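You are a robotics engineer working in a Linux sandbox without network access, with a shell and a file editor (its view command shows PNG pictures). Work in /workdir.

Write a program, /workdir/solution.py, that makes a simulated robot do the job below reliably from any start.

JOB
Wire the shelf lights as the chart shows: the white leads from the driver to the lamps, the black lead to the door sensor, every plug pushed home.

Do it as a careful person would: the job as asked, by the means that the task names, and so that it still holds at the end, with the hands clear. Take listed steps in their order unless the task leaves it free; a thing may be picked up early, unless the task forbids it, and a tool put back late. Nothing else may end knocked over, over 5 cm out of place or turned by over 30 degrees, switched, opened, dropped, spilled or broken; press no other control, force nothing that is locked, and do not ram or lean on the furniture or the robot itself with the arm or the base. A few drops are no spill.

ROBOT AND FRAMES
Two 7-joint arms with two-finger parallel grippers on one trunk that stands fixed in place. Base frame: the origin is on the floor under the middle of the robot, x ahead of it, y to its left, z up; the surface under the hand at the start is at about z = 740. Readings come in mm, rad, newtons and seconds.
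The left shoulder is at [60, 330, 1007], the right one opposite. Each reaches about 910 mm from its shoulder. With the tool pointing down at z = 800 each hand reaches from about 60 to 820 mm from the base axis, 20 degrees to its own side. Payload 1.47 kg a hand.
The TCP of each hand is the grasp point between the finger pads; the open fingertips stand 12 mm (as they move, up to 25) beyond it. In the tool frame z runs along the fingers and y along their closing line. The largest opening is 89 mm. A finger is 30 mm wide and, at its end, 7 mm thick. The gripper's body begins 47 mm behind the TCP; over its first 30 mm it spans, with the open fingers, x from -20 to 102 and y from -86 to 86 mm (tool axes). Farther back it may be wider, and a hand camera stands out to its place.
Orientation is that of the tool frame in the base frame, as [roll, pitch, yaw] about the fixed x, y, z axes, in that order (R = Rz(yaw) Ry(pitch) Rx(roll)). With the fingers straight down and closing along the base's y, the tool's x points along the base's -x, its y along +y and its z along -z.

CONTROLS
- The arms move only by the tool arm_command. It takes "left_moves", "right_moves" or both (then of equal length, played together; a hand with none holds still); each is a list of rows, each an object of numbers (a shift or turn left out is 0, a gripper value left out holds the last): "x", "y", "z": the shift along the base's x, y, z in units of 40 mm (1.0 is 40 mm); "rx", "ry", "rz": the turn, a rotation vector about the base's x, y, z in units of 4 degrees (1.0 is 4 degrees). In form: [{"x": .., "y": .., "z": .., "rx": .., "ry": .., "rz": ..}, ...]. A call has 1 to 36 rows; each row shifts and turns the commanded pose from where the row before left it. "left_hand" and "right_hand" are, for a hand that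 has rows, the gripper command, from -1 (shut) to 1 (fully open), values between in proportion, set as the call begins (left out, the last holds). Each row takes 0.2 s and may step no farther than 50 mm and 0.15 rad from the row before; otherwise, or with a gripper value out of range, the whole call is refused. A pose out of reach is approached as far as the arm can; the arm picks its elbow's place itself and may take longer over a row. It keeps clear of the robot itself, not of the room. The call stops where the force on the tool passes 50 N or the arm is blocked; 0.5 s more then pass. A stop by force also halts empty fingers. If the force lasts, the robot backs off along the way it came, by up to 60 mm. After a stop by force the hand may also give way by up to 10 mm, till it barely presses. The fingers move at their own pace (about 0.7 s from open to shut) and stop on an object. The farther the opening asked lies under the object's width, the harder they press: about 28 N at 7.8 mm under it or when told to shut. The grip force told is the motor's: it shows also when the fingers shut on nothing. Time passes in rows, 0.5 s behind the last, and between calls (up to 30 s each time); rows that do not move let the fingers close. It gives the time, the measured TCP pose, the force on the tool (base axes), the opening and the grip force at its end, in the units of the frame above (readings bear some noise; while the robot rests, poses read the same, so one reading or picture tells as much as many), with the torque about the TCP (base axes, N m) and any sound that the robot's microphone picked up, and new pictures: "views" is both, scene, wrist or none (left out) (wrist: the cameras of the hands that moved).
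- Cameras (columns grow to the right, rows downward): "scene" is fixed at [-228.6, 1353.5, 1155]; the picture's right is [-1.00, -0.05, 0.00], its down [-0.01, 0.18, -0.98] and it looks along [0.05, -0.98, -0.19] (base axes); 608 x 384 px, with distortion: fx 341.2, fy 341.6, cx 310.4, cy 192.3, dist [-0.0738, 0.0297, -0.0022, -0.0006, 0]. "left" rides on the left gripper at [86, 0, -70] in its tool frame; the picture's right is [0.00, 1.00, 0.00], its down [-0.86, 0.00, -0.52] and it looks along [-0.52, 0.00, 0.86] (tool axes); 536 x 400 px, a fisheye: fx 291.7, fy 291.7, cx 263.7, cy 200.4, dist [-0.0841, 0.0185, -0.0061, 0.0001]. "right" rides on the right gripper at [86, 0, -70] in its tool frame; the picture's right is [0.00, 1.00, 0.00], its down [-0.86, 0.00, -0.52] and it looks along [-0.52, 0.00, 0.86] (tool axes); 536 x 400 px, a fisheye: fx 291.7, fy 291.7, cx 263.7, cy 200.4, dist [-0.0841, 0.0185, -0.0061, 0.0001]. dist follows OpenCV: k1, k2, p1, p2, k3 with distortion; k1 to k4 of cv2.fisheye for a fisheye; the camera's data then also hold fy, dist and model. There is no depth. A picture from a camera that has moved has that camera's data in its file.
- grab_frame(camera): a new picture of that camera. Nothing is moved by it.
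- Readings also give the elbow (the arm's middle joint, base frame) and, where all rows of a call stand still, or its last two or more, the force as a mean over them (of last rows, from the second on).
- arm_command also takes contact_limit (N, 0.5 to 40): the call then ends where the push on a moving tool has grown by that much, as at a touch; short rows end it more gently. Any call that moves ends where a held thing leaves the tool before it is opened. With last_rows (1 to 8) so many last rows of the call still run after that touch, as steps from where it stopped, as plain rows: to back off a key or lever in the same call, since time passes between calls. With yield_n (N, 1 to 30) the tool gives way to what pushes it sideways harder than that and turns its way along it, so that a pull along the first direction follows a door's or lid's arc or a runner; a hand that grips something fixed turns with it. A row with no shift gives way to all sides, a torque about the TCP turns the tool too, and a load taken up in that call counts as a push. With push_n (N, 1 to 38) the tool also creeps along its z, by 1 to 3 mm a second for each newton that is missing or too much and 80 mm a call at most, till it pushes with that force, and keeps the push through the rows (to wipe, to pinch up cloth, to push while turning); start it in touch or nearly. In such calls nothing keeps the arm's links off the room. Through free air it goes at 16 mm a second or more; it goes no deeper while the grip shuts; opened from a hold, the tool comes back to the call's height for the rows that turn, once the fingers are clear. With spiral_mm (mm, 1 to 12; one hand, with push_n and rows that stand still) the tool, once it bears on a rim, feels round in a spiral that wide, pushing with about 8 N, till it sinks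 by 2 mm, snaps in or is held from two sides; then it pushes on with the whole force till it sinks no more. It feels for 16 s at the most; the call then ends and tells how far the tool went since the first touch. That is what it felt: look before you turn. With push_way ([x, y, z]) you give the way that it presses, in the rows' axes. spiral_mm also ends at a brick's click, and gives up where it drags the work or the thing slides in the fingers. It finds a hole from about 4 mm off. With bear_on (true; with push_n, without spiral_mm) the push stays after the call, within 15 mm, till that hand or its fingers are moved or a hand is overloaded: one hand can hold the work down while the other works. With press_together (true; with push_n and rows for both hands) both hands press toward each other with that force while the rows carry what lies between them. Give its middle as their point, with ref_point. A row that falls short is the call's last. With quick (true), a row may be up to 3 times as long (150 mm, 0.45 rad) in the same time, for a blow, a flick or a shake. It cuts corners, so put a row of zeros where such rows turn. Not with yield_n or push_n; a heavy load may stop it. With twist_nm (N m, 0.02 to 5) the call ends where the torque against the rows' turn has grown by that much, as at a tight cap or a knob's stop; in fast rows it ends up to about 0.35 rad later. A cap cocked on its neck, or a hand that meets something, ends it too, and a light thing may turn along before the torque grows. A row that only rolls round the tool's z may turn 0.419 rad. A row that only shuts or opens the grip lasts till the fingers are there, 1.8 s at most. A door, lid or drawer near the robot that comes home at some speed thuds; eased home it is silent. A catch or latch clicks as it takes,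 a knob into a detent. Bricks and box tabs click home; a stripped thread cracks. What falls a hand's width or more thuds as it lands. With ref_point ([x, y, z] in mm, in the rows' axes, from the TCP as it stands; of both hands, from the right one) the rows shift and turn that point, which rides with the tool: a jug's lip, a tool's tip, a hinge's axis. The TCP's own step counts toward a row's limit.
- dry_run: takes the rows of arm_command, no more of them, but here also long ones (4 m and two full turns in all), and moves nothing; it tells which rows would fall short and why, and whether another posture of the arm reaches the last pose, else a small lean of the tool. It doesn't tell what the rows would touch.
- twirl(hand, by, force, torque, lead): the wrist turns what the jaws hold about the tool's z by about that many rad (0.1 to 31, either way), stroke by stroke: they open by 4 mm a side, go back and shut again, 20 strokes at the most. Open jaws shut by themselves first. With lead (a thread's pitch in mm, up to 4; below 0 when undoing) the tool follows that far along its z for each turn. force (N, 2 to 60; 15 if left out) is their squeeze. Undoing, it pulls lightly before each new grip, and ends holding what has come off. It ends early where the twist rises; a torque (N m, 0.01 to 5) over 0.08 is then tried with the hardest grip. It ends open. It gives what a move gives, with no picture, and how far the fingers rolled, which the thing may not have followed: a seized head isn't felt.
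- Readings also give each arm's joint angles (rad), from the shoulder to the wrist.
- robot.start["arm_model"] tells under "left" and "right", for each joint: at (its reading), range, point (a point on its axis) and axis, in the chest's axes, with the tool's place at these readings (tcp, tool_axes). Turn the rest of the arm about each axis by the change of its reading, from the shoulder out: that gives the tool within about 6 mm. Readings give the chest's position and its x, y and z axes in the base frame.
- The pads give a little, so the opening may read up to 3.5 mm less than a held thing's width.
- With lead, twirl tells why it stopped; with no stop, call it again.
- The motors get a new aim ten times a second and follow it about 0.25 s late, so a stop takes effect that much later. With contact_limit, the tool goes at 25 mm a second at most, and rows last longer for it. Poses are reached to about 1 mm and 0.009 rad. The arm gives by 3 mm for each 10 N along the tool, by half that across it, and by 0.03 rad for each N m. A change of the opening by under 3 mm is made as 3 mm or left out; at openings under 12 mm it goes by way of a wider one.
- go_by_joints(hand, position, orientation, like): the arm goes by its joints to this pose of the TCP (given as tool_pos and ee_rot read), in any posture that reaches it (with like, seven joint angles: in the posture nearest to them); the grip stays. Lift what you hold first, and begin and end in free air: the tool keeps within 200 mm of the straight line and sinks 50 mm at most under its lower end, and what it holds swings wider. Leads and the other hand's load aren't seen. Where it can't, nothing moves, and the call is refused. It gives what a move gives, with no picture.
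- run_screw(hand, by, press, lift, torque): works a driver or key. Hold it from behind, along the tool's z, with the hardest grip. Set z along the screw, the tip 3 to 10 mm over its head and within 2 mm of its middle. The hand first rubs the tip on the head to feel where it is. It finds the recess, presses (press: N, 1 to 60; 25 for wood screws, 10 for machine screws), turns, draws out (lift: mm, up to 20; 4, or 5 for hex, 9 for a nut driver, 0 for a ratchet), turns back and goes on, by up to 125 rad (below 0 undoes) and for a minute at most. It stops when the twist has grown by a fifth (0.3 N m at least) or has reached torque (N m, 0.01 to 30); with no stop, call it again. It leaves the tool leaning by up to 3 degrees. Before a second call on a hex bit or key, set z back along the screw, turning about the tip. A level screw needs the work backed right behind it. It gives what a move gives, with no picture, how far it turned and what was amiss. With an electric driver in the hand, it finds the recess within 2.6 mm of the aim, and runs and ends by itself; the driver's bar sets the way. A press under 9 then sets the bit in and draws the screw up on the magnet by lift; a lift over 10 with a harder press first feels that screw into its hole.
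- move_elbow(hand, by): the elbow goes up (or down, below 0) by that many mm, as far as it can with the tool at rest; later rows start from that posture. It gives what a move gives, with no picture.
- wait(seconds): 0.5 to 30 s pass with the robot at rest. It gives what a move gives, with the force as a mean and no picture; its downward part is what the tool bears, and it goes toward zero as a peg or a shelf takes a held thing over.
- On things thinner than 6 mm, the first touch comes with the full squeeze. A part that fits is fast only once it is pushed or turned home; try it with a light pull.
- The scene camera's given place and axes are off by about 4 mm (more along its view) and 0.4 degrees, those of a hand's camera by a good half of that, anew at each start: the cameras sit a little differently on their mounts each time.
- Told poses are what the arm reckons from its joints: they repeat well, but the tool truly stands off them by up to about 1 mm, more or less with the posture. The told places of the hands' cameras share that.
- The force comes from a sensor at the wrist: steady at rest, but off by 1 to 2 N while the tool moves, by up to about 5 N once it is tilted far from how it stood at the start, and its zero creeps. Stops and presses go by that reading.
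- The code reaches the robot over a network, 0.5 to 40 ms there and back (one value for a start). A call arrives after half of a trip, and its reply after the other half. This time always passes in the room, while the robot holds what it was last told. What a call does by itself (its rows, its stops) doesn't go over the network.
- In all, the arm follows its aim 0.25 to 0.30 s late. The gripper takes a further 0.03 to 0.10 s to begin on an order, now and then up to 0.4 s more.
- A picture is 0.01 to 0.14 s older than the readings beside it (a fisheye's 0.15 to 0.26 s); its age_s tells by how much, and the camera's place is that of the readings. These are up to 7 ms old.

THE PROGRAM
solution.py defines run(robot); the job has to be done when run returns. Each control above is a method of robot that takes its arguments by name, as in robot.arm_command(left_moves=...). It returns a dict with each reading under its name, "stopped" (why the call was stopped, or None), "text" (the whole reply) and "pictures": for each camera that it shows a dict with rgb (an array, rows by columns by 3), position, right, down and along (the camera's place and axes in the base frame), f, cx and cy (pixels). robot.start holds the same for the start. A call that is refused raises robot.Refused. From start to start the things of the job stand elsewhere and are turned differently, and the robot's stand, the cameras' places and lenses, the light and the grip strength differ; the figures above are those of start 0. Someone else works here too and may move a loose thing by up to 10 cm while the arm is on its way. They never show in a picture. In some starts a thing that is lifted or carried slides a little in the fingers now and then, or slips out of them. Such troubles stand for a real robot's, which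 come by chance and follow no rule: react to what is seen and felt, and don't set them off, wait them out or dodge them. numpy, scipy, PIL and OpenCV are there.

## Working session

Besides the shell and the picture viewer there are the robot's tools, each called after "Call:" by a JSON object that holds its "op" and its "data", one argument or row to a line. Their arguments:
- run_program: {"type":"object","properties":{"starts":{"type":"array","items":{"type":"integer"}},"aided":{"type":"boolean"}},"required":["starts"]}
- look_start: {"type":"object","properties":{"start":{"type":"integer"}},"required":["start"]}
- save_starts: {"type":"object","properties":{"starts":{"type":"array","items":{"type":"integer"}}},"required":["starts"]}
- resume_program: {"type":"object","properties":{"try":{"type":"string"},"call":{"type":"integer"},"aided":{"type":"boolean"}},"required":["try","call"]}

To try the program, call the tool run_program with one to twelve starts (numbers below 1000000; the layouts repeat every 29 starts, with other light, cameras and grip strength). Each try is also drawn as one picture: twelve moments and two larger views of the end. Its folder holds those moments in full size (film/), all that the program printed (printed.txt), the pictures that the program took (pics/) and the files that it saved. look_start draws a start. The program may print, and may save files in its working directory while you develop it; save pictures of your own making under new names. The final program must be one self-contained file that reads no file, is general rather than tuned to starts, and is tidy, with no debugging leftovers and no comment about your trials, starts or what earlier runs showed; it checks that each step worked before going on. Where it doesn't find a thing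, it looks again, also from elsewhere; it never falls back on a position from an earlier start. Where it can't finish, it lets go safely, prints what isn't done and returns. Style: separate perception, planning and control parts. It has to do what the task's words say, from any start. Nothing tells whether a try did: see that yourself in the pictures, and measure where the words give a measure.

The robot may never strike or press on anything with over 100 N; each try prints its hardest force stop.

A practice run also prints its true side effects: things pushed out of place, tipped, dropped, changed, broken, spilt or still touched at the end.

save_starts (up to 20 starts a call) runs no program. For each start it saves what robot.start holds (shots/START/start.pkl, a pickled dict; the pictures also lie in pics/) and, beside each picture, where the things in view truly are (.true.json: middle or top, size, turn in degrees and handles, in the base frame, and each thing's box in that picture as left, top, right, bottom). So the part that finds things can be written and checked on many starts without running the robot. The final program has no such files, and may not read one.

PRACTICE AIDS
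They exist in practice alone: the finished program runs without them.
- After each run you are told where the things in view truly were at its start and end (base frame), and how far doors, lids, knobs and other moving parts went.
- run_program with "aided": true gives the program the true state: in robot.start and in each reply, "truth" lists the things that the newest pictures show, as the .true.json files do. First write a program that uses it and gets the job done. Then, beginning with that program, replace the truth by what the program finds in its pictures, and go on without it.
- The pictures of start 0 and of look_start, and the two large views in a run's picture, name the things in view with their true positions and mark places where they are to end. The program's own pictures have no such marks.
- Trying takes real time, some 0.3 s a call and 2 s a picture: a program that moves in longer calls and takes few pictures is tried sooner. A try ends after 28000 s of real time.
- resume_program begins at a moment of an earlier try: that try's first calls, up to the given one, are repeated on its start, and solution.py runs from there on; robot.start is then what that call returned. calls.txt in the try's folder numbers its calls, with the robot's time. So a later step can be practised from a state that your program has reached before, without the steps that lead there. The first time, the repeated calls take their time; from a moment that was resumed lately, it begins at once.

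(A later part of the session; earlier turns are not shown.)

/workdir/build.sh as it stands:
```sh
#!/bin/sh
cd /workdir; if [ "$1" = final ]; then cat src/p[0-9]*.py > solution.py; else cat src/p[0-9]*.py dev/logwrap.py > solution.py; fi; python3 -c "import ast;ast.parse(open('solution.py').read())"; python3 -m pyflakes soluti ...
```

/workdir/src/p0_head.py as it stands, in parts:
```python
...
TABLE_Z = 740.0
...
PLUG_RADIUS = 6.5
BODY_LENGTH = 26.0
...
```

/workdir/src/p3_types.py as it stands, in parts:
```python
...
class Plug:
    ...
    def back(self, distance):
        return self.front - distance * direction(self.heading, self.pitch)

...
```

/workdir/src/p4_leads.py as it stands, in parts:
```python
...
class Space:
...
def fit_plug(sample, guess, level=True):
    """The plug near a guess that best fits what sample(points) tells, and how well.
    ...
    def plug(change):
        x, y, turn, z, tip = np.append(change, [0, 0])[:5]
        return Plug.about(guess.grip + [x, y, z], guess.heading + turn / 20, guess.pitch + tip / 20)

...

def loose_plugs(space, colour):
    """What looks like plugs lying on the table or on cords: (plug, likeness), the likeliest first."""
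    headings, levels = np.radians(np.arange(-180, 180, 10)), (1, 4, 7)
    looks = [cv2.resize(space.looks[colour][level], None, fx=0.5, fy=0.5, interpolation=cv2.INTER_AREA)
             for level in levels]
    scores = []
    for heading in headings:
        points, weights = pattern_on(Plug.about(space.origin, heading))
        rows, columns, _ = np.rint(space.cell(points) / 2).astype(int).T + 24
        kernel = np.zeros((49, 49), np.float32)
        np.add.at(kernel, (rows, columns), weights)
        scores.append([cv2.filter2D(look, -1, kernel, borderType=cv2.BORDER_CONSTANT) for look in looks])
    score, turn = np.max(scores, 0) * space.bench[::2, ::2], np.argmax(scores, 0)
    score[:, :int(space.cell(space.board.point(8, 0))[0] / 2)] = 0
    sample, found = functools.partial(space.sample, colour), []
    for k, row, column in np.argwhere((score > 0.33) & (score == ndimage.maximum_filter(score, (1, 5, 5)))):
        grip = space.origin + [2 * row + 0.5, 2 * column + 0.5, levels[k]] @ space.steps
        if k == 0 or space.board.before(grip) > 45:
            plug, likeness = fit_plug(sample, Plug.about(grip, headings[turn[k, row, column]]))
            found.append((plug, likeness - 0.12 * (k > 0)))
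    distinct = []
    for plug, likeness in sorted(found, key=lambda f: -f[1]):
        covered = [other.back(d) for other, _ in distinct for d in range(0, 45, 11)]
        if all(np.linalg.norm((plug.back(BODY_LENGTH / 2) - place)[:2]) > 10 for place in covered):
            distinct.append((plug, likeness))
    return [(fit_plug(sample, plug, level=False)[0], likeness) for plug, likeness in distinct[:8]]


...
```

```bash
cd /workdir && cat src/p6_arms.py src/p7_job.py; cat dev/faults.py dev/fault_build.sh dev/t35.py
```

```text
# =============================================================================
# Control: the arms
# =============================================================================

def hand_axes(heading=0.0, pitch=0.0, camera_ahead=True):
    """Tool axes with the fingers down, closing across the heading, leant forward by pitch."""
    upright = np.diag([1.0, -1.0, -1.0] if camera_ahead else [-1.0, 1.0, -1.0])
    return Rotation.from_euler("yz", [-pitch, heading]).as_matrix() @ upright


def camera_pose(place, axes):
    """The tool pose that brings the hand's camera to this place."""
    return place - axes @ CAMERA_PLACE, axes


def row(shift=(0, 0, 0), turn=(0, 0, 0)):
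    values = [*(np.asarray(shift) / 40), *(np.degrees(turn) / 4)]
    return dict(zip(("x", "y", "z", "rx", "ry", "rz"), map(float, values)))


class Arms:
    """Moves in mm and rad, and the latest readings."""

    def __init__(self, robot):
        self.robot = robot
        self.state = robot.start
        self.mounts = {side: Mount() for side in SIDES}
        self.sounds = []

    def position(self, side):
        return np.array(self.state[side + "_tool_pos"], float)

    def axes(self, side):
        return Rotation.from_euler("xyz", self.state[side + "_ee_rot"]).as_matrix()

    def opening(self, side):
        return self.state[side + "_grip_width"]

    def heard(self, sound, since):
        return any(sound in sounds for sounds in self.sounds[since:])

    def view(self, side):
        return View(self.state["pictures"][side], self.mounts[side])

    def views(self, pictures):
        return [View(picture, self.mounts[side]) for side, picture in pictures]

    def command(self, rows, openings=None, look=False, **options):
        """Plays rows per hand, in as many calls as it takes; says whether they ran to the end."""
        length = max(map(len, rows.values()))
        for side, opening in (openings or {}).items():
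            options[side + "_hand"] = min(1.0, 2 * opening / FULL_OPENING - 1)
        for first in range(0, length, 36):
            for side, own in rows.items():
                options[side + "_moves"] = (own + [row()] * (length - len(own)))[first:first + 36]
            if look and first + 36 >= length:
                options["views"] = "wrist"
            self.state = self.robot.arm_command(**options)
            self.sounds.append(self.state.get("heard") or "")
            if self.state["stopped"]:
                return False
        return True

    def rows_through(self, side, poses, stride):
        rows = []
        position, axes = self.position(side), self.axes(side)
        for next_position, next_axes in poses:
            shift = next_position - position
            turn = Rotation.from_matrix(next_axes @ axes.T).as_rotvec()
            count = int(max(np.linalg.norm(shift) / stride, np.linalg.norm(turn) / 0.14)) + 1
            rows += [row(shift / count, turn / count)] * count
            position, axes = next_position, next_axes
        return rows

    def move(self, routes, openings=None, look=False, stride=45):
        """Takes each hand through its poses (position, axes), and makes up for a miss at the last."""
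        for tolerance in (3, 8):
            rows = {side: self.rows_through(side, poses, stride) + [row()] * (2 if look else 1)
                    for side, poses in routes.items()}
            if not self.command(rows, openings, look):
                raise Trouble(f"a move was stopped: {self.state['stopped']}")
            if all(np.linalg.norm(self.position(side) - poses[-1][0]) < tolerance for side, poses in routes.items()):
                return
            routes = {side: poses[-1:] for side, poses in routes.items()}
        raise Trouble("a hand fell short")

    def shift(self, side, by, **options):
        self.move({side: [(self.position(side) + by, self.axes(side))]}, **options)

    def feel(self, side, position, axes):
        """Creeps to a pose, slowly at the last, and stops at a touch; says whether it touched."""
        way = position - self.position(side)
        last = way * min(0.9, 14 / (np.linalg.norm(way) + 1e-9))
        rows = self.rows_through(side, [(position - last, axes)], 5) + [row(last / 6)] * 6
        return not self.command({side: rows}, contact_limit=3)

    def push(self, side, way, force, **options):
        self.command({side: [row()] * round(force / 3)}, push_n=force, push_way=[float(v) for v in way], **options)

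    def set_opening(self, side, opening):
        self.command({side: [row()] * 4}, {side: opening})

    def get_clear(self):
        """Opens both hands and lifts them off the work, as far as they will go."""
        for side in SIDES:
            with contextlib.suppress(Trouble, self.robot.Refused):
                self.set_opening(side, max(self.opening(side), PICK_OPENING))
                self.shift(side, max(0, TRAVEL_Z - self.position(side)[2]) * UP, stride=20)

    def turn_cameras_ahead(self):
        """Rolls both hands by half a turn, the way their last joints allow."""
        rows = {}
        for side, sense in (("left", -1), ("right", 1)):
            way = sense * np.sign(self.state[side + "_joint angles"][6])
            rows[side] = [row(turn=way * np.pi / 8 * UP)] * 8
        self.command(rows)


# =============================================================================
# Control: looking round
# =============================================================================

def look_from(arms, board, before, lefts, rise, pitch, camera_ahead):
    """Brings both hands' cameras to places over the bench; their pictures."""
    axes = hand_axes(board.heading, np.radians(pitch), camera_ahead)
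    arms.move({side: [camera_pose(board.point(before, left, rise), axes)] for side, left in zip(SIDES, lefts)},
              dict.fromkeys(SIDES, FULL_OPENING), look=True)
    return [(side, arms.state["pictures"][side]) for side in SIDES]


def search_strip(arms):
    strip = find_strip([arms.view(side) for side in SIDES])
    for ahead in (380, 480, 280):
        if strip is None:
            arms.move({side: [(np.array([ahead, SHOULDER[side][1] * 0.7, 1100.0]), hand_axes(0, 0.3, False))]
                       for side in SIDES}, look=True)
            strip = find_strip([arms.view(side) for side in SIDES])
    if strip is None:
        raise Trouble("the strip with the driver and the lamps was not found")
    return strip


def survey_board(arms):
    """The board with its sockets, and the wiring that the chart asks for."""
    strip = search_strip(arms)
    board = wiring = None
    chart_pictures, socket_pictures = [], []
    for nearer, aside in ((0, 0), (20, 45), (-15, -45)):
        if wiring is None:
            chart_pictures = look_from(arms, strip, 40 - nearer, (140 + aside, aside - 140), 340, 25, False)
        if board is None:
            for lefts in ((250 + aside, aside - 20), (30 + aside, aside - 250)):
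                socket_pictures += look_from(arms, strip, 130 - nearer / 2, lefts, 155, 28, False)
            for side in SIDES:
                own = [picture for hand, picture in socket_pictures + chart_pictures if hand == side]
                arms.mounts[side].shift = find_mount_shift(own, arms.opening(side))
            board = find_sockets(arms.views(socket_pictures), strip)
        if wiring is None:
            views = arms.views(chart_pictures)
            wiring = next(filter(None, (read_chart(some, strip) for some in (views, views[:1], views[1:]))), None)
    if board is None or wiring is None:
        raise Trouble("the chart could not be read" if board else "not all sockets were found")
    return board, wiring


def face_leads(arms, board):
    """Turns the cameras to the hands' far side, as the work needs them, and makes their views agree."""
    upright = hand_axes(board.heading, 0, False)
    arms.move({side: [(board.point(160, left, 260), upright)] for side, left in zip(SIDES, (200, -200))})
    arms.turn_cameras_ahead()
    views = arms.views(look_from(arms, board, 90, (140, -140), 340, 12, True))
    arms.mounts["left"].turn, arms.mounts["right"].turn = find_mount_turns(*views, board)


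def survey_leads(arms, board, wiring, earlier):
    """All leads as they lie now; where they don't show plainly, it looks from more places."""
    pictures, leads = [], None
    for before, rise, pitch, wide, narrow in ((90, 340, 12, 280, 90), (170, 270, 25, 360, -20), (40, 300, 0, 200, 130)):
        for lefts in ((wide, -narrow), (narrow, -wide)):
            pictures += look_from(arms, board, before, lefts, rise, pitch, True)
        space = Space(arms.views(pictures), board)
        found = [find_leads(space, colour, sum(colour_for(port) == colour for port in wiring),
                            [lead for lead in earlier if lead.colour == colour]) for colour in PIN_LENGTH]
        if all(found):
            leads = tuple(itertools.chain(*found))
            if max(lead.doubt for lead in leads) < 1:
                break
    if leads is None:
        raise Trouble("not all leads could be made out")
    return leads


# =============================================================================
# Control: handling the plugs
# =============================================================================

class Hand:
    """One hand at work on one end of a lead."""

    def __init__(self, arms, side, board):
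        self.arms, self.side, self.board = arms, side, board
        self.rise = GRIP_RISE   # from what it holds up to the TCP

    @property
    def position(self):
        return self.arms.position(self.side)

    def hover(self, place, heading):
        """Comes to stand over a place, with the other hand out of the way."""
        other, axes = SIDES[self.side == "left"], hand_axes(heading)
        parked = np.array([300.0, 1.5 * SHOULDER[other][1], 1020.0]), hand_axes()
        self.arms.move({self.side: [(at_z(place, TRAVEL_Z), axes), (place + HOVER_RISE * UP, axes)], other: [parked]},
                       {self.side: PICK_OPENING}, look=True)

    def close_on(self, place, heading, width, pitch=0.0):
        """Lets the fingers down over a thing of this width, and shuts them on it."""
        axes = hand_axes(heading, pitch)
        rise = GRIP_RISE + 9 * np.sin(pitch)
        if pitch:
            self.arms.move({self.side: [(place - (rise + 35) * axes[:, 2], axes)]})
        self.arms.feel(self.side, place - rise * axes[:, 2], axes)
        self.rise = (place - self.position) @ axes[:, 2]
        if self.rise > rise + 4.5:
            raise NoHold("something is in the fingers' way")
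        self.arms.set_opening(self.side, 0)
        if not width - 3.5 < self.arms.opening(self.side) < width + 1:
            raise NoHold(f"the fingers closed to {self.arms.opening(self.side)} mm")

    def take_plug(self, plug, colour):
        """Takes a plug so that it lies square in the fingers, also one that rests nose up."""
        self.hover(plug.grip, plug.heading)
        if plug.socket:
            self.close_on(plug.back(GRIP_BACK + 3), plug.heading, 2 * PLUG_RADIUS)
            return
        pitch = min(plug.pitch, 0.28) if plug.pitch > 0.12 else 0.0
        guess = plug if plug.perched else Plug.lying(plug.grip, plug.heading, pitch)
        near, likeness = find_plug_near(self.arms.view(self.side), guess, colour)
        if likeness < 0.45 or np.linalg.norm(near.grip - plug.grip) > 10:
            raise NoHold("the plug isn't where it was seen")
        self.close_on(Plug.lying(near.grip, near.heading, pitch).grip, near.heading, 2 * PLUG_RADIUS, pitch)

    def take_cord(self, place, heading):
        place = at_z(place, TABLE_Z + PLUG_RADIUS)
        self.hover(place, heading)
        self.close_on(place, heading, 2 * CORD_RADIUS + 0.5)

    def check_hold(self):
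        if abs(self.arms.opening(self.side) - 2 * PLUG_RADIUS) > 1.5:
            raise Trouble("the plug has slipped")

    def carry(self, place, heading):
        """Lifts the plug over the other leads and brings it over a place."""
        self.arms.move({self.side: [(at_z(self.position, CARRY_Z), self.arms.axes(self.side))]}, stride=20)
        self.arms.move({self.side: [(at_z(place, CARRY_Z), hand_axes(heading))]}, stride=25)
        self.check_hold()

    def lay_down(self, plug):
        self.carry(plug.grip, plug.heading)
        self.arms.feel(self.side, plug.grip + (self.rise + 0.5) * UP, hand_axes(plug.heading))

    def drag(self, by):
        """Draws the cord along just over the table; says whether it came freely."""
        self.arms.shift(self.side, 5 * UP)
        rows = self.arms.rows_through(self.side, [(self.position + by, self.arms.axes(self.side))], 5)
        return self.arms.command({self.side: rows}, contact_limit=4)

    def draw_back(self, distance):
        """Backs the plug straight away from the sockets, to this distance before them."""
        by = max(0, distance + GRIP_BACK - self.board.before(self.position))
        self.arms.move({self.side: [(self.position - by * self.board.inward, hand_axes(self.board.heading))]}, stride=6)

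    def press(self, force, **options):
        self.check_hold()
        self.arms.push(self.side, self.board.inward, force, **options)

    def push_in(self, force):
        """Pushes the plug whose pin stands at a socket's mouth; says whether it snapped home.

        A pin that slides in under a light push is pushed straight on; any other feels for the hole.
        """
        start, since = self.position, len(self.arms.sounds)

        def depth():
            return (self.position - start) @ self.board.inward

        def snapped():
            return self.arms.heard("snap", since)

        self.press(8)
        if depth() > 1.3:
            self.press(force)
        if not snapped():
            self.press(force, spiral_mm=5)
        if depth() > 4.2 and not snapped():
            self.press(force)
        return snapped()

    def plug_in(self, target, colour):
        """Carries the held plug to a socket and pushes it home; says whether that worked."""
        axes, inward, pin = hand_axes(target.heading), self.board.inward, PIN_LENGTH[colour]
        home = target.grip + self.rise * UP
        self.carry(home - (pin + 31) * inward, target.heading)
        self.arms.move({self.side: [(home - (pin + 31) * inward, axes)]}, stride=25)
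        for higher, force in ((0, SEATING_PUSH), (3, SEATING_PUSH + 4)):
            self.arms.move({self.side: [(home - (pin + 14) * inward + higher * UP, axes)]}, look=True, stride=12)
            self.check_hold()
            if self.arms.feel(self.side, home + higher * UP, axes) and self.push_in(force):
                return True
            self.draw_back(pin + 14)
        self.draw_back(pin + 31)
        return False

    def touches_board(self):
        """Whether the fingers may bear on the sockets' face, and so have stopped the plug short."""
        return self.board.before(self.position) < FINGER_WIDTH / 2 + 2

    def let_go(self):
        self.arms.set_opening(self.side, PICK_OPENING)
        clear = self.position - max(0, GRIP_BACK + 13 - self.board.before(self.position)) * self.board.inward
        axes = self.arms.axes(self.side)
        self.arms.move({self.side: [(clear, axes), (at_z(clear, TRAVEL_Z - 30), axes)]})

    def give_up(self):
        """Leaves whatever is still held on the table, and gets clear."""
        if 1.5 < self.arms.opening(self.side) < PICK_OPENING - 3 and self.position[2] > TABLE_Z + 40:
            with contextlib.suppress(Trouble):
                self.draw_back(60)
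                low = at_z(self.position, TABLE_Z + PLUG_RADIUS + self.rise + 1)
                self.arms.feel(self.side, low, self.arms.axes(self.side))
        self.let_go()


# =============================================================================
# The job
# =============================================================================

class Job:
    """Looks, plans and acts by turns, and keeps track of what has been done."""

    def __init__(self, arms):
        self.arms = arms
        self.board = self.wiring = None
        self.leads = ()         # as last seen, or as foreseen after the last step
        self.home = []          # sockets whose plug is known to be home, oldest first
        self.missed = []        # places where the fingers have failed to get a hold
        self.detours = 0        # steps since a plug last went home
        self.quiet_since = 0    # the first call whose sounds are not yet accounted for

    def look(self):
        """Brings the knowledge of the leads up to date; a pop that nothing explains puts all plugs in doubt."""
        since = len(self.arms.sounds)
        self.leads = survey_leads(self.arms, self.board, self.wiring, self.leads)
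        filled = {plug.socket for lead in self.leads for plug in lead.plugs}
        popped = self.arms.heard("pop", self.quiet_since)
        self.home = [] if popped and filled >= set(self.home) else [name for name in self.home if name in filled]
        self.quiet_since = since

    def carry_out(self, step, hand, planner):
        """Does a step; returns what was done, which may be less than was planned."""
        lead, plug, target = step.lead, step.plug, step.target
        if step.cord_point is not None:
            hand.take_cord(*step.hold())
            if not hand.drag(at_z(target.grip - plug.grip, 0)):
                self.home.clear()       # the tug may have loosened any of them
            return step
        hand.take_plug(plug, lead.colour)
        if plug.socket and plug.socket == target.socket:
            hand.press(SEATING_PUSH)
            self.home.append(plug.socket)
            return step
        if plug.socket:
            hand.draw_back(PIN_LENGTH[lead.colour] + 31)
        if target.socket:
            if hand.plug_in(target, lead.colour):
                if not hand.touches_board():
                    self.home.append(target.socket)
                return step
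            step = planner.best_move_aside(lead, step.end, self.leads, hand.side)
        hand.lay_down(step.target)
        return step

    def advance(self):
        """Looks, plans and does one step; says whether nothing was left to do."""
        self.look()
        planner = Planner(self.board, self.wiring, self.missed, self.detours)
        step = planner.next_step(self.leads, self.home)
        if step is None:
            return True
        hand = Hand(self.arms, step.hand(), self.board)
        try:
            done = self.carry_out(step, hand, planner)
        except Trouble as trouble:
            if isinstance(trouble, NoHold):
                self.missed.append(step.hold()[0])
            hand.give_up()
            raise
        self.leads = tuple(outcome(done) if lead is done.lead else lead for lead in self.leads)
        self.detours = 0 if done.target.socket else self.detours + 1
        hand.let_go()
        return False

    def work(self):
        """Reads the chart, then goes on step by step till every plug is home."""
        self.board, self.wiring = survey_board(self.arms)
        face_leads(self.arms, self.board)
        for _ in range(MOST_STEPS):
            try:
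                if self.advance():
                    return
            except (Trouble, self.arms.robot.Refused) as trouble:
                print(f"Looking again: {trouble}")
                self.arms.get_clear()
        raise Trouble("too many steps did not work out")

    def undone(self):
        """The sockets that are not known to hold the right plug, pushed home."""
        wrong = Planner(self.board, self.wiring).misplaced(self.leads) if self.leads else {}
        return [name for name in PORTS + LOADS if name not in self.home or name in wrong]


def run(robot):
    arms = Arms(robot)
    job = Job(arms)
    try:
        job.work()
    except Exception as error:
        arms.get_clear()
        print(f"Stopped: {error}. Not done or not checked: {', '.join(job.undone()) or 'the last look'}.")
    else:
        print("All leads are wired as the chart shows, and every plug is home.")

# ---- development only: injected faults
import random as _random
_F = dict(queue=None, now=None, n=0)
_ns2 = Planner.next_step
def _next2(self, leads, home, *a):
    if _F['queue'] is None:
        seed = int(abs(LOG.start['left_tool_pos'][0] * 10 + LOG.start['right_tool_pos'][1] * 10)); _F['rng'] = _random.Random(seed)
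        _F['queue'] = _F['rng'].sample(FAULTS, min(len(FAULTS), NFAULT))
    st = _ns2(self, leads, home, *a); _F['now'] = None
    if st and st.target.socket and not st.plug.socket and _F['queue'] and len(home) >= _F['n']:
        f = _F['queue'][0]
        if f == 'wrong':
            taken = {p.socket for l in leads for p in l.plugs}
            free = [n for n in self.board.sockets if n not in taken and colour_for(n) == 'white' and n != st.target.socket]
            if not (st.lead.plugs[1 - st.end].socket and free and st.lead.colour == 'white'):
                _F['queue'].append(_F['queue'].pop(0)); return st
            n = min(free, key=lambda n: np.linalg.norm(self.board.sockets[n] - st.target.front)); st = Step(st.lead, st.end, self.seated(n))
        _F['now'] = _F['queue'].pop(0); _F['n'] = len(home) + 1 + _F['rng'].choice([0, 0, 1]); print('FAULT', f, st.target.socket)
    return st
Planner.next_step = _next2
def _slip(h):
    h.arms.set_opening(h.side, 25); h.arms.set_opening(h.side, 0); _F['now'] = None
_carry = Hand.carry
def carry(self, place, heading):
    if _F['now'] == 'drop':
        self.arms.move({self.side: [(at_z(self.position, CARRY_Z), self.arms.axes(self.side))]}, stride=20)
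        t = _F['rng'].uniform(0.3, 1)
        self.arms.move({self.side: [(at_z(self.position * (1 - t) + t * place, CARRY_Z), self.arms.axes(self.side))]}, stride=25); _slip(self)
    _carry(self, place, heading)
Hand.carry = carry
_pi = Hand.plug_in
def plug_in(self, target, colour):
    if _F['now'] == 'aim': target = Plug(target.front + _F['rng'].choice([-10, 10]) * self.board.leftward, target.heading, target.socket)
    return _pi(self, target, colour)
Hand.plug_in = plug_in
_press = Hand.press
def press(self, force, **o):
    if _F['now'] == 'mouth': _slip(self)
    _press(self, force, **o)
    if _F['now'] == 'half': _press(self, 12); _slip(self)
Hand.press = press
_co = Hand.close_on
def close_on(self, place, heading, width, pitch=0.0):
    if _F['now'] in ('slide', 'slideback'):
        _co(self, place + (6 if _F['now'] == 'slide' else -6) * direction(heading) + 3 * UP, heading, width)
    elif _F['now'] in ('pitchup', 'pitchdown'):
        a = np.radians(14 if _F['now'] == 'pitchup' else -14); ax = hand_axes(heading, a)
        self.arms.feel(self.side, place + 1.0 * UP - GRIP_RISE * ax[:, 2], ax); self.arms.set_opening(self.side, 0)
    else: _co(self, place, heading, width, pitch)
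Hand.close_on = close_on
cd /workdir; (cat src/p[0-9]*.py dev/logwrap.py; echo "FAULTS = '$1'.split(); NFAULT = $2"; cat dev/faults.py) > solution.py
__name__='x'; exec(open('/workdir/dev/top.py').read())
for path in sys.argv[1:]:
    R=Run2(path); b=R.board; o=[]; prev=(); T=0
    for i in R.surveys[:16]:
        t=time.time(); sp=Space(R.views(i)[:4],b); old=R.leads(i); s=''
        for c,n in (('white',3),('black',1)):
            lp=loose_plugs(sp,c)
            for p in [p for l in old if l.colour==c for p in l.plugs if not p.socket]:
                q=min(lp,key=lambda f:np.linalg.norm(f[0].grip-p.grip))[0]; d=q.grip-p.grip
                if np.linalg.norm(d[:2])>2.5 or abs(q.grip[2]-746.5)>2.5 or abs(q.pitch)>.07: s+=f'[{c[0]}{b.before(p.grip):.0f} d{np.linalg.norm(d[:2]):.0f} z{q.grip[2]-740:.0f} {np.degrees(q.pitch):.0f}°]'
        T+=time.time()-t
        o.append(s or '.')
    print(path[5:],*o,round(T/len(o),1),flush=True)
```

```bash
cd /workdir && cat src/p[0-9]*.py > tmp/cur.py && diff <(sed '/development only/,$d' dev/good_016.py) tmp/cur.py; ls runs | tail -30
```

```text
49a50
> WORK_DEPTH = 270.0           # of the table before the sockets
61a63
> LOOKING_ROOM = 40.0          # nearer to the sockets, the units hide a plug from that look
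69c71
< MOST_STEPS = 30
---
> MOST_STEPS = 45
80,81c82,83
< def direction(heading):
<     return np.array([np.cos(heading), np.sin(heading), 0.0])
---
> def direction(heading, pitch=0.0):
>     return np.array([np.cos(heading) * np.cos(pitch), np.sin(heading) * np.cos(pitch), np.sin(pitch)])
151,154c153,156
<     def at_height(self, point, z):
<         """Where the line of sight through a point passes a height."""
<         ray = point - self.position
<         return self.position + ray * (z - self.position[2]) / ray[2]
---
>     def at_height(self, points, z):
>         """Where the lines of sight through points pass a height."""
>         rays = points - self.position
>         return self.position + rays * (z - self.position[2]) / rays[..., 2:]
320c322,323
<     windows = [np.s_[top:bottom, left:right] for left, top, right, bottom in np.rint(np.multiply(boxes, scale)).astype(int)]
---
>     windows = [np.s_[top:bottom, left:right]
>                for left, top, right, bottom in np.rint(np.multiply(boxes, scale)).astype(int)]
335d337
<     size = layout.shape[::-1]
390a393
>     pitch: float = 0.0          # nose up
393,394c396,403
<     def lying(cls, grip, heading):
<         return cls(at_z(grip, TABLE_Z + PLUG_RADIUS) + GRIP_BACK * direction(heading), wrap(heading))
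---
>     def about(cls, grip, heading, pitch=0.0):
>         return cls(grip + GRIP_BACK * direction(heading, pitch), wrap(heading), pitch=pitch)
> 
>     @classmethod
>     def lying(cls, grip, heading, pitch=0.0):
>         """A plug on the table: flat, or tipped back over its body's rear edge."""
>         height = PLUG_RADIUS + (BODY_LENGTH - GRIP_BACK) * np.sin(pitch)
>         return cls.about(at_z(grip, TABLE_Z + height), heading, pitch)
397c406
<         return self.front - distance * direction(self.heading)
---
>         return self.front - distance * direction(self.heading, self.pitch)
406a416,420
>     @property
>     def perched(self):
>         """Whether it rests on a raised cord, where its place is too unsure to aim it at a socket."""
>         return self.socket is None and (self.grip[2] > TABLE_Z + 13 or not -0.2 < self.pitch < 0.4)
> 
501a516
> @functools.cache
515,517c530,534
< def pattern_points(front, heading, pattern):
<     return (front + pattern[0][:, None] * direction(heading)
<             + pattern[1][:, None] * direction(heading + np.pi / 2))
---
> def pattern_on(plug):
>     """The pattern's points laid on a plug, and their weights."""
>     ahead, aside, weights = plug_pattern()
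>     return plug.back(-ahead[:, None]) + aside[:, None] * direction(plug.heading + np.pi / 2), weights
> 
518a536,537
> def fit_plug(sample, guess, level=True):
>     """The plug near a guess that best fits what sample(points) tells, and how well.
520,521c539,540
< def fit_plug(sample, guess, pattern):
<     """The plug near a guess that best fits what sample(points) tells, and how well."""
---
>     A level fit keeps the guess's height and pitch.
>     """
523,525c542,543
<         heading = guess.heading + change[2] / 20
<         grip = guess.grip + [change[0], change[1], 0]
<         return Plug(grip + GRIP_BACK * direction(heading), wrap(heading))
---
>         x, y, turn, z, tip = np.append(change, [0, 0])[:5]
>         return Plug.about(guess.grip + [x, y, z], guess.heading + turn / 20, guess.pitch + tip / 20)
528,529c546,547
<         tried = plug(change)
<         return -sample(pattern_points(tried.front, tried.heading, pattern)) @ pattern[2]
---
>         points, weights = pattern_on(plug(change))
>         return -sample(points) @ weights
531,532c549,551
<     fit = minimize(misfit, np.zeros(3), method="Nelder-Mead",
<                    options={"initial_simplex": np.vstack([np.zeros(3), 1.5 * np.eye(3)]), "xatol": 0.05})
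---
>     size = 3 if level else 5
>     fit = minimize(misfit, np.zeros(size), method="Nelder-Mead",
>                    options={"initial_simplex": 1.5 * np.eye(size + 1, size, -1), "xatol": 0.05})
538d556
<     pattern = plug_pattern()
544,545c562,563
<         around = pattern_points(space.origin + GRIP_BACK * direction(heading), heading, pattern)
<         rows, columns, _ = np.rint(space.cell(around) / 2).astype(int).T + 24
---
>         points, weights = pattern_on(Plug.about(space.origin, heading))
>         rows, columns, _ = np.rint(space.cell(points) / 2).astype(int).T + 24
547c565
<         np.add.at(kernel, (rows, columns), pattern[2])
---
>         np.add.at(kernel, (rows, columns), weights)
551c569
<     found = []
---
>     sample, found = functools.partial(space.sample, colour), []
553d570
<         heading = headings[turn[k, row, column]]
556,557c573
<             plug, likeness = fit_plug(functools.partial(space.sample, colour),
<                                       Plug(grip + GRIP_BACK * direction(heading), heading), pattern)
---
>             plug, likeness = fit_plug(sample, Plug.about(grip, headings[turn[k, row, column]]))
561c577,578
<         if all(np.linalg.norm((plug.back(13) - other.back(d))[:2]) > 10 for other, _ in distinct for d in range(0, 45, 11)):
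---
>         covered = [other.back(d) for other, _ in distinct for d in range(0, 45, 11)]
>         if all(np.linalg.norm((plug.back(BODY_LENGTH / 2) - place)[:2]) > 10 for place in covered):
563c580
<     return distinct
---
>     return [(fit_plug(sample, plug, level=False)[0], likeness) for plug, likeness in distinct[:8]]
572c589
<         return ndimage.map_coordinates(looks, (points - corner).T[:2] / step, order=1)
---
>         return ndimage.map_coordinates(looks, (view.at_height(points, corner[2]) - corner).T[:2] / step, order=1)
574,576c591,592
<     pattern = plug_pattern()
<     return max((fit_plug(sample, Plug(guess.back(d), guess.heading), pattern) for d in (-4, 0, 4)),
<                key=lambda fit: fit[1])
---
>     guesses = [Plug.about(guess.grip + d * direction(guess.heading), guess.heading, guess.pitch) for d in (-4, 0, 4)]
>     return max((fit_plug(sample, near) for near in guesses), key=lambda fit: fit[1])
767c783
<     def __init__(self, board, wiring, missed):
---
>     def __init__(self, board, wiring, missed=(), detours=0):
770a787
>         self.detours = detours  # steps since a plug last went home
788,791c805,807
<         wall_room = self.board.before(place) - FINGER_WIDTH / 2 * abs(np.cos(turn)) - KNUCKLE_SPAN * abs(np.sin(turn))
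<         cost += BLOCKED * ((wall_room < 0) + (abs(turn) > WIDEST_TURN))
<         perched = step.plug.front[2] > TABLE_Z + 2 * PLUG_RADIUS
<         cost += BLOCKED / 2 * (perched and step.target.socket is not None)
---
>         room = max(LOOKING_ROOM, FINGER_WIDTH / 2 * abs(np.cos(turn)) + KNUCKLE_SPAN * abs(np.sin(turn)))
>         cost += BLOCKED * (self.board.before(place) < room) + BLOCKED * (abs(turn) > WIDEST_TURN)
>         cost += BLOCKED / 2 * (step.plug.perched and step.target.socket is not None)
856c872
<         """Steps that draw a plug out of a tight place by its cord."""
---
>         """Steps that draw a plug out of a tight place by its cord; the farther, the longer it has been stuck."""
865,868c881,885
<             grip = plug.grip + length * direction(way)
<             if 45 < self.board.before(grip) < 220:
<                 heading = plug.heading + 0.4 * wrap(way + np.pi - plug.heading)
<                 yield Step(lead, end, Plug.lying(grip, heading), hold.cord_point)
---
>             grip = plug.grip + (length + 25 * min(self.detours, 3)) * direction(way)
>             heading = plug.heading + 0.4 * wrap(way + np.pi - plug.heading)
>             step = Step(lead, end, Plug.lying(grip, heading), hold.cord_point)
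>             if all(45 < self.board.before(place) < WORK_DEPTH for place in (step.target.tail, grip, step.way()[1])):
>                 yield step
881c898
<     def next_step(self, leads, home, detours):
---
>     def next_step(self, leads, home):
897c914
<                     extra = DETOUR * (1 + 0.15 * detours + (detour.cord_point is not None))
---
>                     extra = DETOUR * (1 + 0.15 * self.detours + (detour.cord_point is not None))
1063a1081,1085
>     return board, wiring
> 
> 
> def face_leads(arms, board):
>     """Turns the cameras to the hands' far side, as the work needs them, and makes their views agree."""
1067c1089,1090
<     return board, wiring
---
>     views = arms.views(look_from(arms, board, 90, (140, -140), 340, 12, True))
>     arms.mounts["left"].turn, arms.mounts["right"].turn = find_mount_turns(*views, board)
1076,1078d1098
<         if not earlier and len(pictures) == 4:
<             _, right, left, _ = (View(picture, Mount(arms.mounts[side].shift)) for side, picture in pictures)
<             arms.mounts["left"].turn, arms.mounts["right"].turn = find_mount_turns(left, right, board)
1113c1133
<     def close_on(self, place, heading, width):
---
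>     def close_on(self, place, heading, width, pitch=0.0):
1115,1117c1135,1141
<         self.arms.feel(self.side, place + GRIP_RISE * UP, hand_axes(heading))
<         self.rise = self.position[2] - place[2]
<         if self.rise > GRIP_RISE + 4.5:
---
>         axes = hand_axes(heading, pitch)
>         rise = GRIP_RISE + 9 * np.sin(pitch)
>         if pitch:
>             self.arms.move({self.side: [(place - (rise + 35) * axes[:, 2], axes)]})
>         self.arms.feel(self.side, place - rise * axes[:, 2], axes)
>         self.rise = (place - self.position) @ axes[:, 2]
>         if self.rise > rise + 4.5:
1123a1148
>         """Takes a plug so that it lies square in the fingers, also one that rests nose up."""
1126,1132c1151,1158
<             place = plug.back(GRIP_BACK + 3)
<         else:
<             near, likeness = find_plug_near(self.arms.view(self.side), plug, colour)
<             if likeness < 0.45 or np.linalg.norm(near.grip - plug.grip) > 10:
<                 raise NoHold("the plug isn't where it was seen")
<             plug, place = near, at_z(near.grip, TABLE_Z + PLUG_RADIUS)
<         self.close_on(place, plug.heading, 2 * PLUG_RADIUS)
---
>             self.close_on(plug.back(GRIP_BACK + 3), plug.heading, 2 * PLUG_RADIUS)
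>             return
>         pitch = min(plug.pitch, 0.28) if plug.pitch > 0.12 else 0.0
>         guess = plug if plug.perched else Plug.lying(plug.grip, plug.heading, pitch)
>         near, likeness = find_plug_near(self.arms.view(self.side), guess, colour)
>         if likeness < 0.45 or np.linalg.norm(near.grip - plug.grip) > 10:
>             raise NoHold("the plug isn't where it was seen")
>         self.close_on(Plug.lying(near.grip, near.heading, pitch).grip, near.heading, 2 * PLUG_RADIUS, pitch)
1154,1155c1180
<         """Draws the cord along just over the table."""
<         axes = self.arms.axes(self.side)
---
>         """Draws the cord along just over the table; says whether it came freely."""
1157,1158c1182,1183
<         self.arms.command({self.side: self.arms.rows_through(self.side, [(self.position + by, axes)], 5)},
<                           contact_limit=6)
---
>         rows = self.arms.rows_through(self.side, [(self.position + by, self.arms.axes(self.side))], 5)
>         return self.arms.command({self.side: rows}, contact_limit=4)
1169c1194
<     def push_in(self):
---
>     def push_in(self, force):
1184c1209
<             self.press(SEATING_PUSH)
---
>             self.press(force)
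1186,1189c1211,1213
<             self.press(SEATING_PUSH, spiral_mm=5)
<         for force in (SEATING_PUSH, SEATING_PUSH + 5):
<             if depth() > 3 and not snapped():
<                 self.press(force)
---
>             self.press(force, spiral_mm=5)
>         if depth() > 4.2 and not snapped():
>             self.press(force)
1198c1222
<         for higher in (0, 3):
---
>         for higher, force in ((0, SEATING_PUSH), (3, SEATING_PUSH + 4)):
1201c1225
<             if self.arms.feel(self.side, home + higher * UP, axes) and self.push_in():
---
>             if self.arms.feel(self.side, home + higher * UP, axes) and self.push_in(force):
1206a1231,1234
>     def touches_board(self):
>         """Whether the fingers may bear on the sockets' face, and so have stopped the plug short."""
>         return self.board.before(self.position) < FINGER_WIDTH / 2 + 2
> 
1218c1246,1247
<                 self.arms.feel(self.side, at_z(self.position, TABLE_Z + PLUG_RADIUS + self.rise + 1), self.arms.axes(self.side))
---
>                 low = at_z(self.position, TABLE_Z + PLUG_RADIUS + self.rise + 1)
>                 self.arms.feel(self.side, low, self.arms.axes(self.side))
1226a1256,1257
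>     """Looks, plans and acts by turns, and keeps track of what has been done."""
> 
1229c1260
<         self.board, self.wiring = survey_board(arms)
---
>         self.board = self.wiring = None
1232,1234c1263,1265
<         self.missed = []
<         self.detours = 0
<         self.quiet_since = 0
---
>         self.missed = []        # places where the fingers have failed to get a hold
>         self.detours = 0        # steps since a plug last went home
>         self.quiet_since = 0    # the first call whose sounds are not yet accounted for
1237c1268
<         """Brings the knowledge of the leads up to date."""
---
>         """Brings the knowledge of the leads up to date; a pop that nothing explains puts all plugs in doubt."""
1250c1281,1282
<             hand.drag(at_z(target.grip - plug.grip, 0))
---
>             if not hand.drag(at_z(target.grip - plug.grip, 0)):
>                 self.home.clear()       # the tug may have loosened any of them
1261c1293,1294
<                 self.home.append(target.socket)
---
>                 if not hand.touches_board():
>                     self.home.append(target.socket)
1270,1271c1303,1304
<         planner = Planner(self.board, self.wiring, self.missed)
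<         step = planner.next_step(self.leads, self.home, self.detours)
---
>         planner = Planner(self.board, self.wiring, self.missed, self.detours)
>         step = planner.next_step(self.leads, self.home)
1283c1316
<         self.detours += done.target.socket is None
---
>         self.detours = 0 if done.target.socket else self.detours + 1
1288c1321,1323
<         """Goes on step by step till every plug is home; says whether that came about."""
---
>         """Reads the chart, then goes on step by step till every plug is home."""
>         self.board, self.wiring = survey_board(self.arms)
>         face_leads(self.arms, self.board)
1292c1327
<                     return True
---
>                     return
1296c1331,1336
<         return False
---
>         raise Trouble("too many steps did not work out")
> 
>     def undone(self):
>         """The sockets that are not known to hold the right plug, pushed home."""
>         wrong = Planner(self.board, self.wiring).misplaced(self.leads) if self.leads else {}
>         return [name for name in PORTS + LOADS if name not in self.home or name in wrong]
1300c1340,1341
<     arms, job = Arms(robot), None
---
>     arms = Arms(robot)
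>     job = Job(arms)
1302,1312c1343,1348
<         job = Job(arms)
<         if job.work():
<             print("All leads are wired as the chart shows, and every plug is home.")
<             return
<     except (Trouble, robot.Refused) as trouble:
<         print(f"Stopped: {trouble}")
<     arms.get_clear()
<     home = job.home if job else []
<     print("Not done: no plug is known to be home in", ", ".join(name for name in PORTS + LOADS if name not in home))
< 
< 
---
>         job.work()
>     except Exception as error:
>         arms.get_clear()
>         print(f"Stopped: {error}. Not done or not checked: {', '.join(job.undone()) or 'the last look'}.")
>     else:
>         print("All leads are wired as the chart shows, and every plug is home.")
014_start61
014_start63
014_start64
014_start72
014_start73
014_start74
014_start75
014_start76
014_start78
014_start82
015_start0
015_start12
015_start3
015_start4
015_start8
015_start9
016_start1008
016_start12345
016_start2350
016_start4711
016_start83
016_start84
016_start86
016_start9004
017_start1
017_start10
017_start19
017_start21
017_start22
017_start7
```

```bash
cd /workdir && python3 - <<'E'
import re
p='src/p4_leads.py'; s=open(p).read()
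s=s.replace('''    return [(fit_plug(sample, plug, level=False)[0], likeness) for plug, likeness in distinct[:8]]
''','''    return [(as_it_rests(sample, plug), likeness) for plug, likeness in distinct[:8]]
''')
s=s.replace('''def loose_plugs(space, colour):''','''def as_it_rests(sample, plug):
    """The plug with its height and pitch fitted as well, if they show that an end of it is off the table."""
    tilted = fit_plug(sample, plug, level=False)[0]
    return tilted if max(tilted.front[2], tilted.back(BODY_LENGTH)[2]) > TABLE_Z + 2 * PLUG_RADIUS else plug


def loose_plugs(space, colour):''')
open(p,'w').write(s)
p='src/p7_job.py'; s=open(p).read()
s=s.replace("if plug.pitch > 0.12 else 0.0","if plug.pitch > 0.15 else 0.0")
open(p,'w').write(s)
E
./build.sh; export OMP_NUM_THREADS=1; ls -d runs/017* runs/016* runs/015* | xargs -P2 -n4 python3 dev/t35.py
```

```text
015_start0 . . . . . . . . . . 2.8
015_start8 . . . . . . . . . . . . . 2.5
015_start12 . . . . . . . . . . . 2.5
015_start9 . . . . . . . . . . . . . . 2.6
016_start1008 . . . . . . . . . . . 2.5
015_start3 . . . . . . . . . . . . . . . . 2.8
016_start12345 . . . . . . . . . . . 2.8
015_start4 . . . . . . . . . . . 2.8
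016_start2350 . . . . . . . . . . 2.6
016_start86 . . . . . . . . . 2.6
016_start9004 . . . . . . . . . 2.4
016_start4711 . . . . . . . . . . 2.6
016_start83 . . . . . . . . . . 2.6
017_start1 . . . . . . . . . . . . . . . 2.7
016_start84 . . . . . . . . . 2.9
017_start10 . . . . . . . . . [w56 d1 z16 -21°] [w59 d1 z16 -21°] [w132 d0 z18 8°] . . . . 2.7
017_start19 . . . . [w59 d0 z8 19°] [w68 d0 z10 14°] [w68 d0 z10 15°] [w68 d0 z10 16°] [w68 d0 z10 14°] [w59 d0 z9 16°] [w66 d0 z9 16°] [w67 d0 z9 17°] [w65 d0 z9 16°] [w67 d0 z9 16°] [w66 d0 z9 17°] [w66 d0 z9 16°] 2.7
017_start21 . . . . . . . . . . . . . . . . 3.5
017_start22 . . . . . . . . . . . . . . . . 2.9
017_start7 . . . . . . [w70 d0 z10 17°] [w71 d0 z10 16°] [w72 d0 z10 16°] [w70 d1 z9 16°] [w71 d0 z10 15°] [w67 d0 z9 16°] [w65 d0 z10 15°] [w62 d0 z9 14°] [w32 d0 z9 17°] [w32 d0 z9 18°] 2.8
```

```bash
cd /workdir && sh dev/fault_build.sh "drop drop mouth wrong slide slideback pitchup pitchdown aim half" 5 && tail -3 solution.py
```

```text
        self.arms.feel(self.side, place + 1.0 * UP - GRIP_RISE * ax[:, 2], ax); self.arms.set_opening(self.side, 0)
    else: _co(self, place, heading, width, pitch)
Hand.close_on = close_on
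```

Call:
{"op": "run_program", "data": {
  "starts": [7,19,22,1],
  "aided": true
}}

```text
start 7: the program ran to its end; ended at 466 s after 198 calls; force stops 0; side effects: none; picture: runs/018_start7/film.png
truly, at the start (base frame, mm): white lead middle [344.0, -11.0, 743.0]; white lead plug middle [478.0, 1.0, 746.0], turned -111.0 degrees; white lead plug middle [435.0, -111.0, 746.0], turned -111.0 degrees; white lead middle [278.0, 278.0, 742.0]; white lead plug middle [409.0, 306.0, 746.0], turned -104.0 degrees; white lead plug middle [380.0, 191.0, 746.0], turned -104.0 degrees; white lead middle [281.0, 74.0, 743.0]; white lead plug middle [415.0, 94.0, 746.0], turned -108.0 degrees; white lead plug middle [376.0, -19.0, 746.0], turned -108.0 degrees; black lead middle [337.0, -178.0, 743.0]; black lead plug middle [471.0, -206.0, 746.0], turned -128.0 degrees; black lead plug middle [398.0, -301.0, 746.0], turned -128.0 degrees
truly, at the end (base frame, mm): white lead middle [434.0, -10.0, 758.0]; white lead plug middle [536.0, 125.0, 783.0], turned -91.0 degrees; white lead plug middle [535.0, -141.0, 783.0], turned -87.0 degrees; white lead middle [437.0, 217.0, 759.0]; white lead plug middle [536.0, 360.0, 782.0], turned -90.0 degrees; white lead plug middle [535.0, 75.0, 782.0], turned -89.0 degrees; white lead middle [425.0, 131.0, 760.0]; white lead plug middle [536.0, 240.0, 783.0], turned -90.0 degrees; white lead plug middle [536.0, 25.0, 783.0], turned -90.0 degrees; black lead middle [428.0, -141.0, 759.0]; black lead plug middle [538.0, -25.0, 783.0], turned -90.0 degrees; black lead plug middle [538.0, -260.0, 783.0], turned -90.0 degrees; wiring chart middle [764.0, -22.0, 873.0], turned -91.0 degrees
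@8 FAULT slide A
@46 FAULT slideback 1
@60 FAULT half 2
@78 FAULT mouth 3
@90 Looking again: the plug has slipped
@135 FAULT pitchup SW
@198 All leads are wired as the chart shows, and every plug is home.

start 19: the program ran to its end; ended at 3239 s after 1081 calls; force stops 0; side effects: none; picture: runs/018_start19/film.png
truly, at the start (base frame, mm): white lead middle [317.0, 9.0, 743.0]; white lead plug middle [451.0, 18.0, 746.0], turned -113.0 degrees; white lead plug middle [405.0, -93.0, 746.0], turned -113.0 degrees; white lead middle [361.0, 252.0, 743.0]; white lead plug middle [436.0, 364.0, 746.0], turned -60.0 degrees; white lead plug middle [495.0, 259.0, 746.0], turned -60.0 degrees; white lead middle [341.0, 161.0, 744.0]; white lead plug middle [463.0, 216.0, 747.0], turned -91.0 degrees; white lead plug middle [462.0, 96.0, 746.0], turned -94.0 degrees; black lead middle [338.0, -217.0, 743.0]; black lead plug middle [472.0, -195.0, 746.0], turned -107.0 degrees; black lead plug middle [438.0, -310.0, 746.0], turned -107.0 degrees
truly, at the end (base frame, mm): white lead middle [432.0, -7.0, 762.0]; white lead plug middle [536.0, 125.0, 783.0], turned -89.0 degrees; white lead plug middle [536.0, -140.0, 783.0], turned -90.0 degrees; white lead middle [368.0, 348.0, 753.0]; white lead plug middle [536.0, 360.0, 783.0], turned -89.0 degrees; white lead plug middle [395.0, 232.0, 749.0], turned -113.0 degrees; white lead middle [391.0, 96.0, 750.0]; white lead plug middle [469.0, 219.0, 747.0], turned -70.0 degrees; white lead plug middle [536.0, 25.0, 783.0], turned -90.0 degrees; black lead middle [338.0, -217.0, 743.0]; black lead plug middle [472.0, -195.0, 746.0], turned -107.0 degrees; black lead plug middle [438.0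, -310.0, 746.0], turned -107.0 degrees; wiring chart middle [797.0, 131.0, 873.0], turned -94.0 degrees
@18 FAULT drop 3
@29 Looking again: the plug has slipped
@50 FAULT half 3
@68 FAULT pitchdown 2
@108 FAULT drop 2
@120 Looking again: the plug has slipped
@1081 Stopped: too many steps did not work out. Not done or not checked: 2, SW, B, SENSOR.

start 22: the program ran to its end; ended at 1599 s after 594 calls; force stops 11, the hardest at 50 N; side effects: none; picture: runs/018_start22/film.png
truly, at the start (base frame, mm): white lead middle [347.0, -162.0, 743.0]; white lead plug middle [431.0, -57.0, 746.0], turned -65.0 degrees; white lead plug middle [482.0, -166.0, 746.0], turned -65.0 degrees; white lead middle [309.0, 199.0, 743.0]; white lead plug middle [423.0, 290.0, 746.0], turned -76.0 degrees; white lead plug middle [426.0, 171.0, 747.0], turned -66.0 degrees; white lead middle [330.0, 75.0, 744.0]; white lead plug middle [462.0, 106.0, 746.0], turned -98.0 degrees; white lead plug middle [433.0, -9.0, 746.0], turned -105.0 degrees; black lead middle [332.0, -340.0, 743.0]; black lead plug middle [439.0, -255.0, 746.0], turned -78.0 degrees; black lead plug middle [465.0, -372.0, 746.0], turned -78.0 degrees; wiring chart middle [788.0, 22.0, 873.0], turned -83.0 degrees
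truly, at the end (base frame, mm): white lead middle [433.0, -108.0, 759.0]; white lead plug middle [536.0, -240.0, 783.0], turned -90.0 degrees; white lead middle [438.0, 116.0, 760.0]; white lead plug middle [536.0, 260.0, 783.0], turned -90.0 degrees; white lead middle [424.0, 32.0, 760.0]; white lead plug middle [536.0, 140.0, 783.0], turned -90.0 degrees; black lead middle [386.0, -221.0, 745.0]; black lead plug middle [524.0, -130.0, 757.0], turned -81.0 degrees; black lead plug middle [466.0, -370.0, 747.0], turned -124.0 degrees
@28 FAULT half 1
@46 FAULT slide 3
@75 FAULT slideback A
@104 FAULT aim B
@145 FAULT mouth SW
@157 Looking again: the plug has slipped
@169 Looking again: something is in the fingers' way
@181 Looking again: something is in the fingers' way
@195 Looking again: something is in the fingers' way
@205 Looking again: something is in the fingers' way
@219 Looking again: a hand fell short
@230 Looking again: a move was stopped: stopped in row 14 (right hand): the force on the tool passed its limit at 5
@243 Looking again: a hand fell short
@255 Looking again: a hand fell short
@268 Looking again: a hand fell short
@280 Looking again: a hand fell short
@292 Looking again: a hand fell short
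@303 Looking again: a move was stopped: stopped in row 13 (right hand): the force on the tool passed its limit at 5
@315 Looking again: a hand fell short
@326 Looking again: a move was stopped: stopped in row 12 (right hand): the force on the tool passed its limit at 5
@337 Looking again: a move was stopped: stopped in row 14 (right hand): the force on the tool passed its limit at 5
@349 Looking again: a hand fell short
@361 Looking again: a hand fell short
@373 Looking again: a hand fell short
@385 Looking again: a hand fell short
@397 Looking again: a hand fell short
@409 Looking again: a hand fell short
@420 Looking again: a move was stopped: stopped in row 14 (right hand): the force on the tool passed its limit at 5
@433 Looking again: a hand fell short
@445 Looking again: a hand fell short
@457 Looking again: a hand fell short
@468 Looking again: a move was stopped: stopped in row 14 (right hand): the force on the tool passed its limit at 5
@480 Looking again: something is in the fingers' way
@495 Looking again: a hand fell short
@506 Looking again: a move was stopped: stopped in row 13 (right hand): the force on the tool passed its limit at 5
@520 Looking again: a move was stopped: stopped in row 3 (right hand): the force on the tool passed its limit at 50
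@532 Looking again: a hand fell short
@545 Looking again: a move was stopped: stopped in row 12 (right hand): the force on the tool passed its limit at 5
@560 Looking again: a move was stopped: stopped in row 3 (right hand): the force on the tool passed its limit at 50
@573 Looking again: a hand fell short
@586 Looking again: a move was stopped: stopped in row 3 (right hand): the force on the tool passed its limit at 50
@594 Stopped: too many steps did not work out. Not done or not checked: 3, SW, SENSOR.

start 1: the program ran to its end; ended at 494 s after 208 calls; force stops 0; side effects: none; picture: runs/018_start1/film.png
truly, at the start (base frame, mm): white lead middle [315.0, -99.0, 743.0]; white lead plug middle [426.0, -22.0, 746.0], turned -82.0 degrees; white lead plug middle [443.0, -141.0, 746.0], turned -82.0 degrees; white lead middle [270.0, 178.0, 742.0]; white lead plug middle [381.0, 255.0, 746.0], turned -82.0 degrees; white lead plug middle [397.0, 137.0, 746.0], turned -81.0 degrees; white lead middle [345.0, 143.0, 743.0]; white lead plug middle [477.0, 172.0, 746.0], turned -104.0 degrees; white lead plug middle [447.0, 55.0, 746.0], turned -104.0 degrees; black lead middle [359.0, -296.0, 743.0]; black lead plug middle [470.0, -217.0, 746.0], turned -80.0 degrees; black lead plug middle [490.0, -335.0, 746.0], turned -80.0 degrees
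truly, at the end (base frame, mm): white lead middle [433.0, -56.0, 759.0]; white lead plug middle [536.0, 75.0, 783.0], turned -90.0 degrees; white lead plug middle [536.0, -190.0, 783.0], turned -90.0 degrees; white lead middle [436.0, 167.0, 764.0]; white lead plug middle [536.0, 310.0, 783.0], turned -90.0 degrees; white lead plug middle [536.0, 25.0, 783.0], turned -90.0 degrees; white lead middle [425.0, 87.0, 759.0]; white lead plug middle [536.0, 190.0, 783.0], turned -90.0 degrees; white lead plug middle [536.0, -25.0, 783.0], turned -90.0 degrees; black lead middle [428.0, -191.0, 760.0]; black lead plug middle [538.0, -75.0, 783.0], turned -90.0 degrees; black lead plug middle [538.0, -310.0, 783.0], turned -90.0 degrees
@18 FAULT pitchup 2
@57 FAULT slide C
@86 FAULT pitchdown 3
@107 FAULT half 2
@140 FAULT mouth SW
@152 Looking again: the plug has slipped
@208 All leads are wired as the chart shows, and every plug is home.
```

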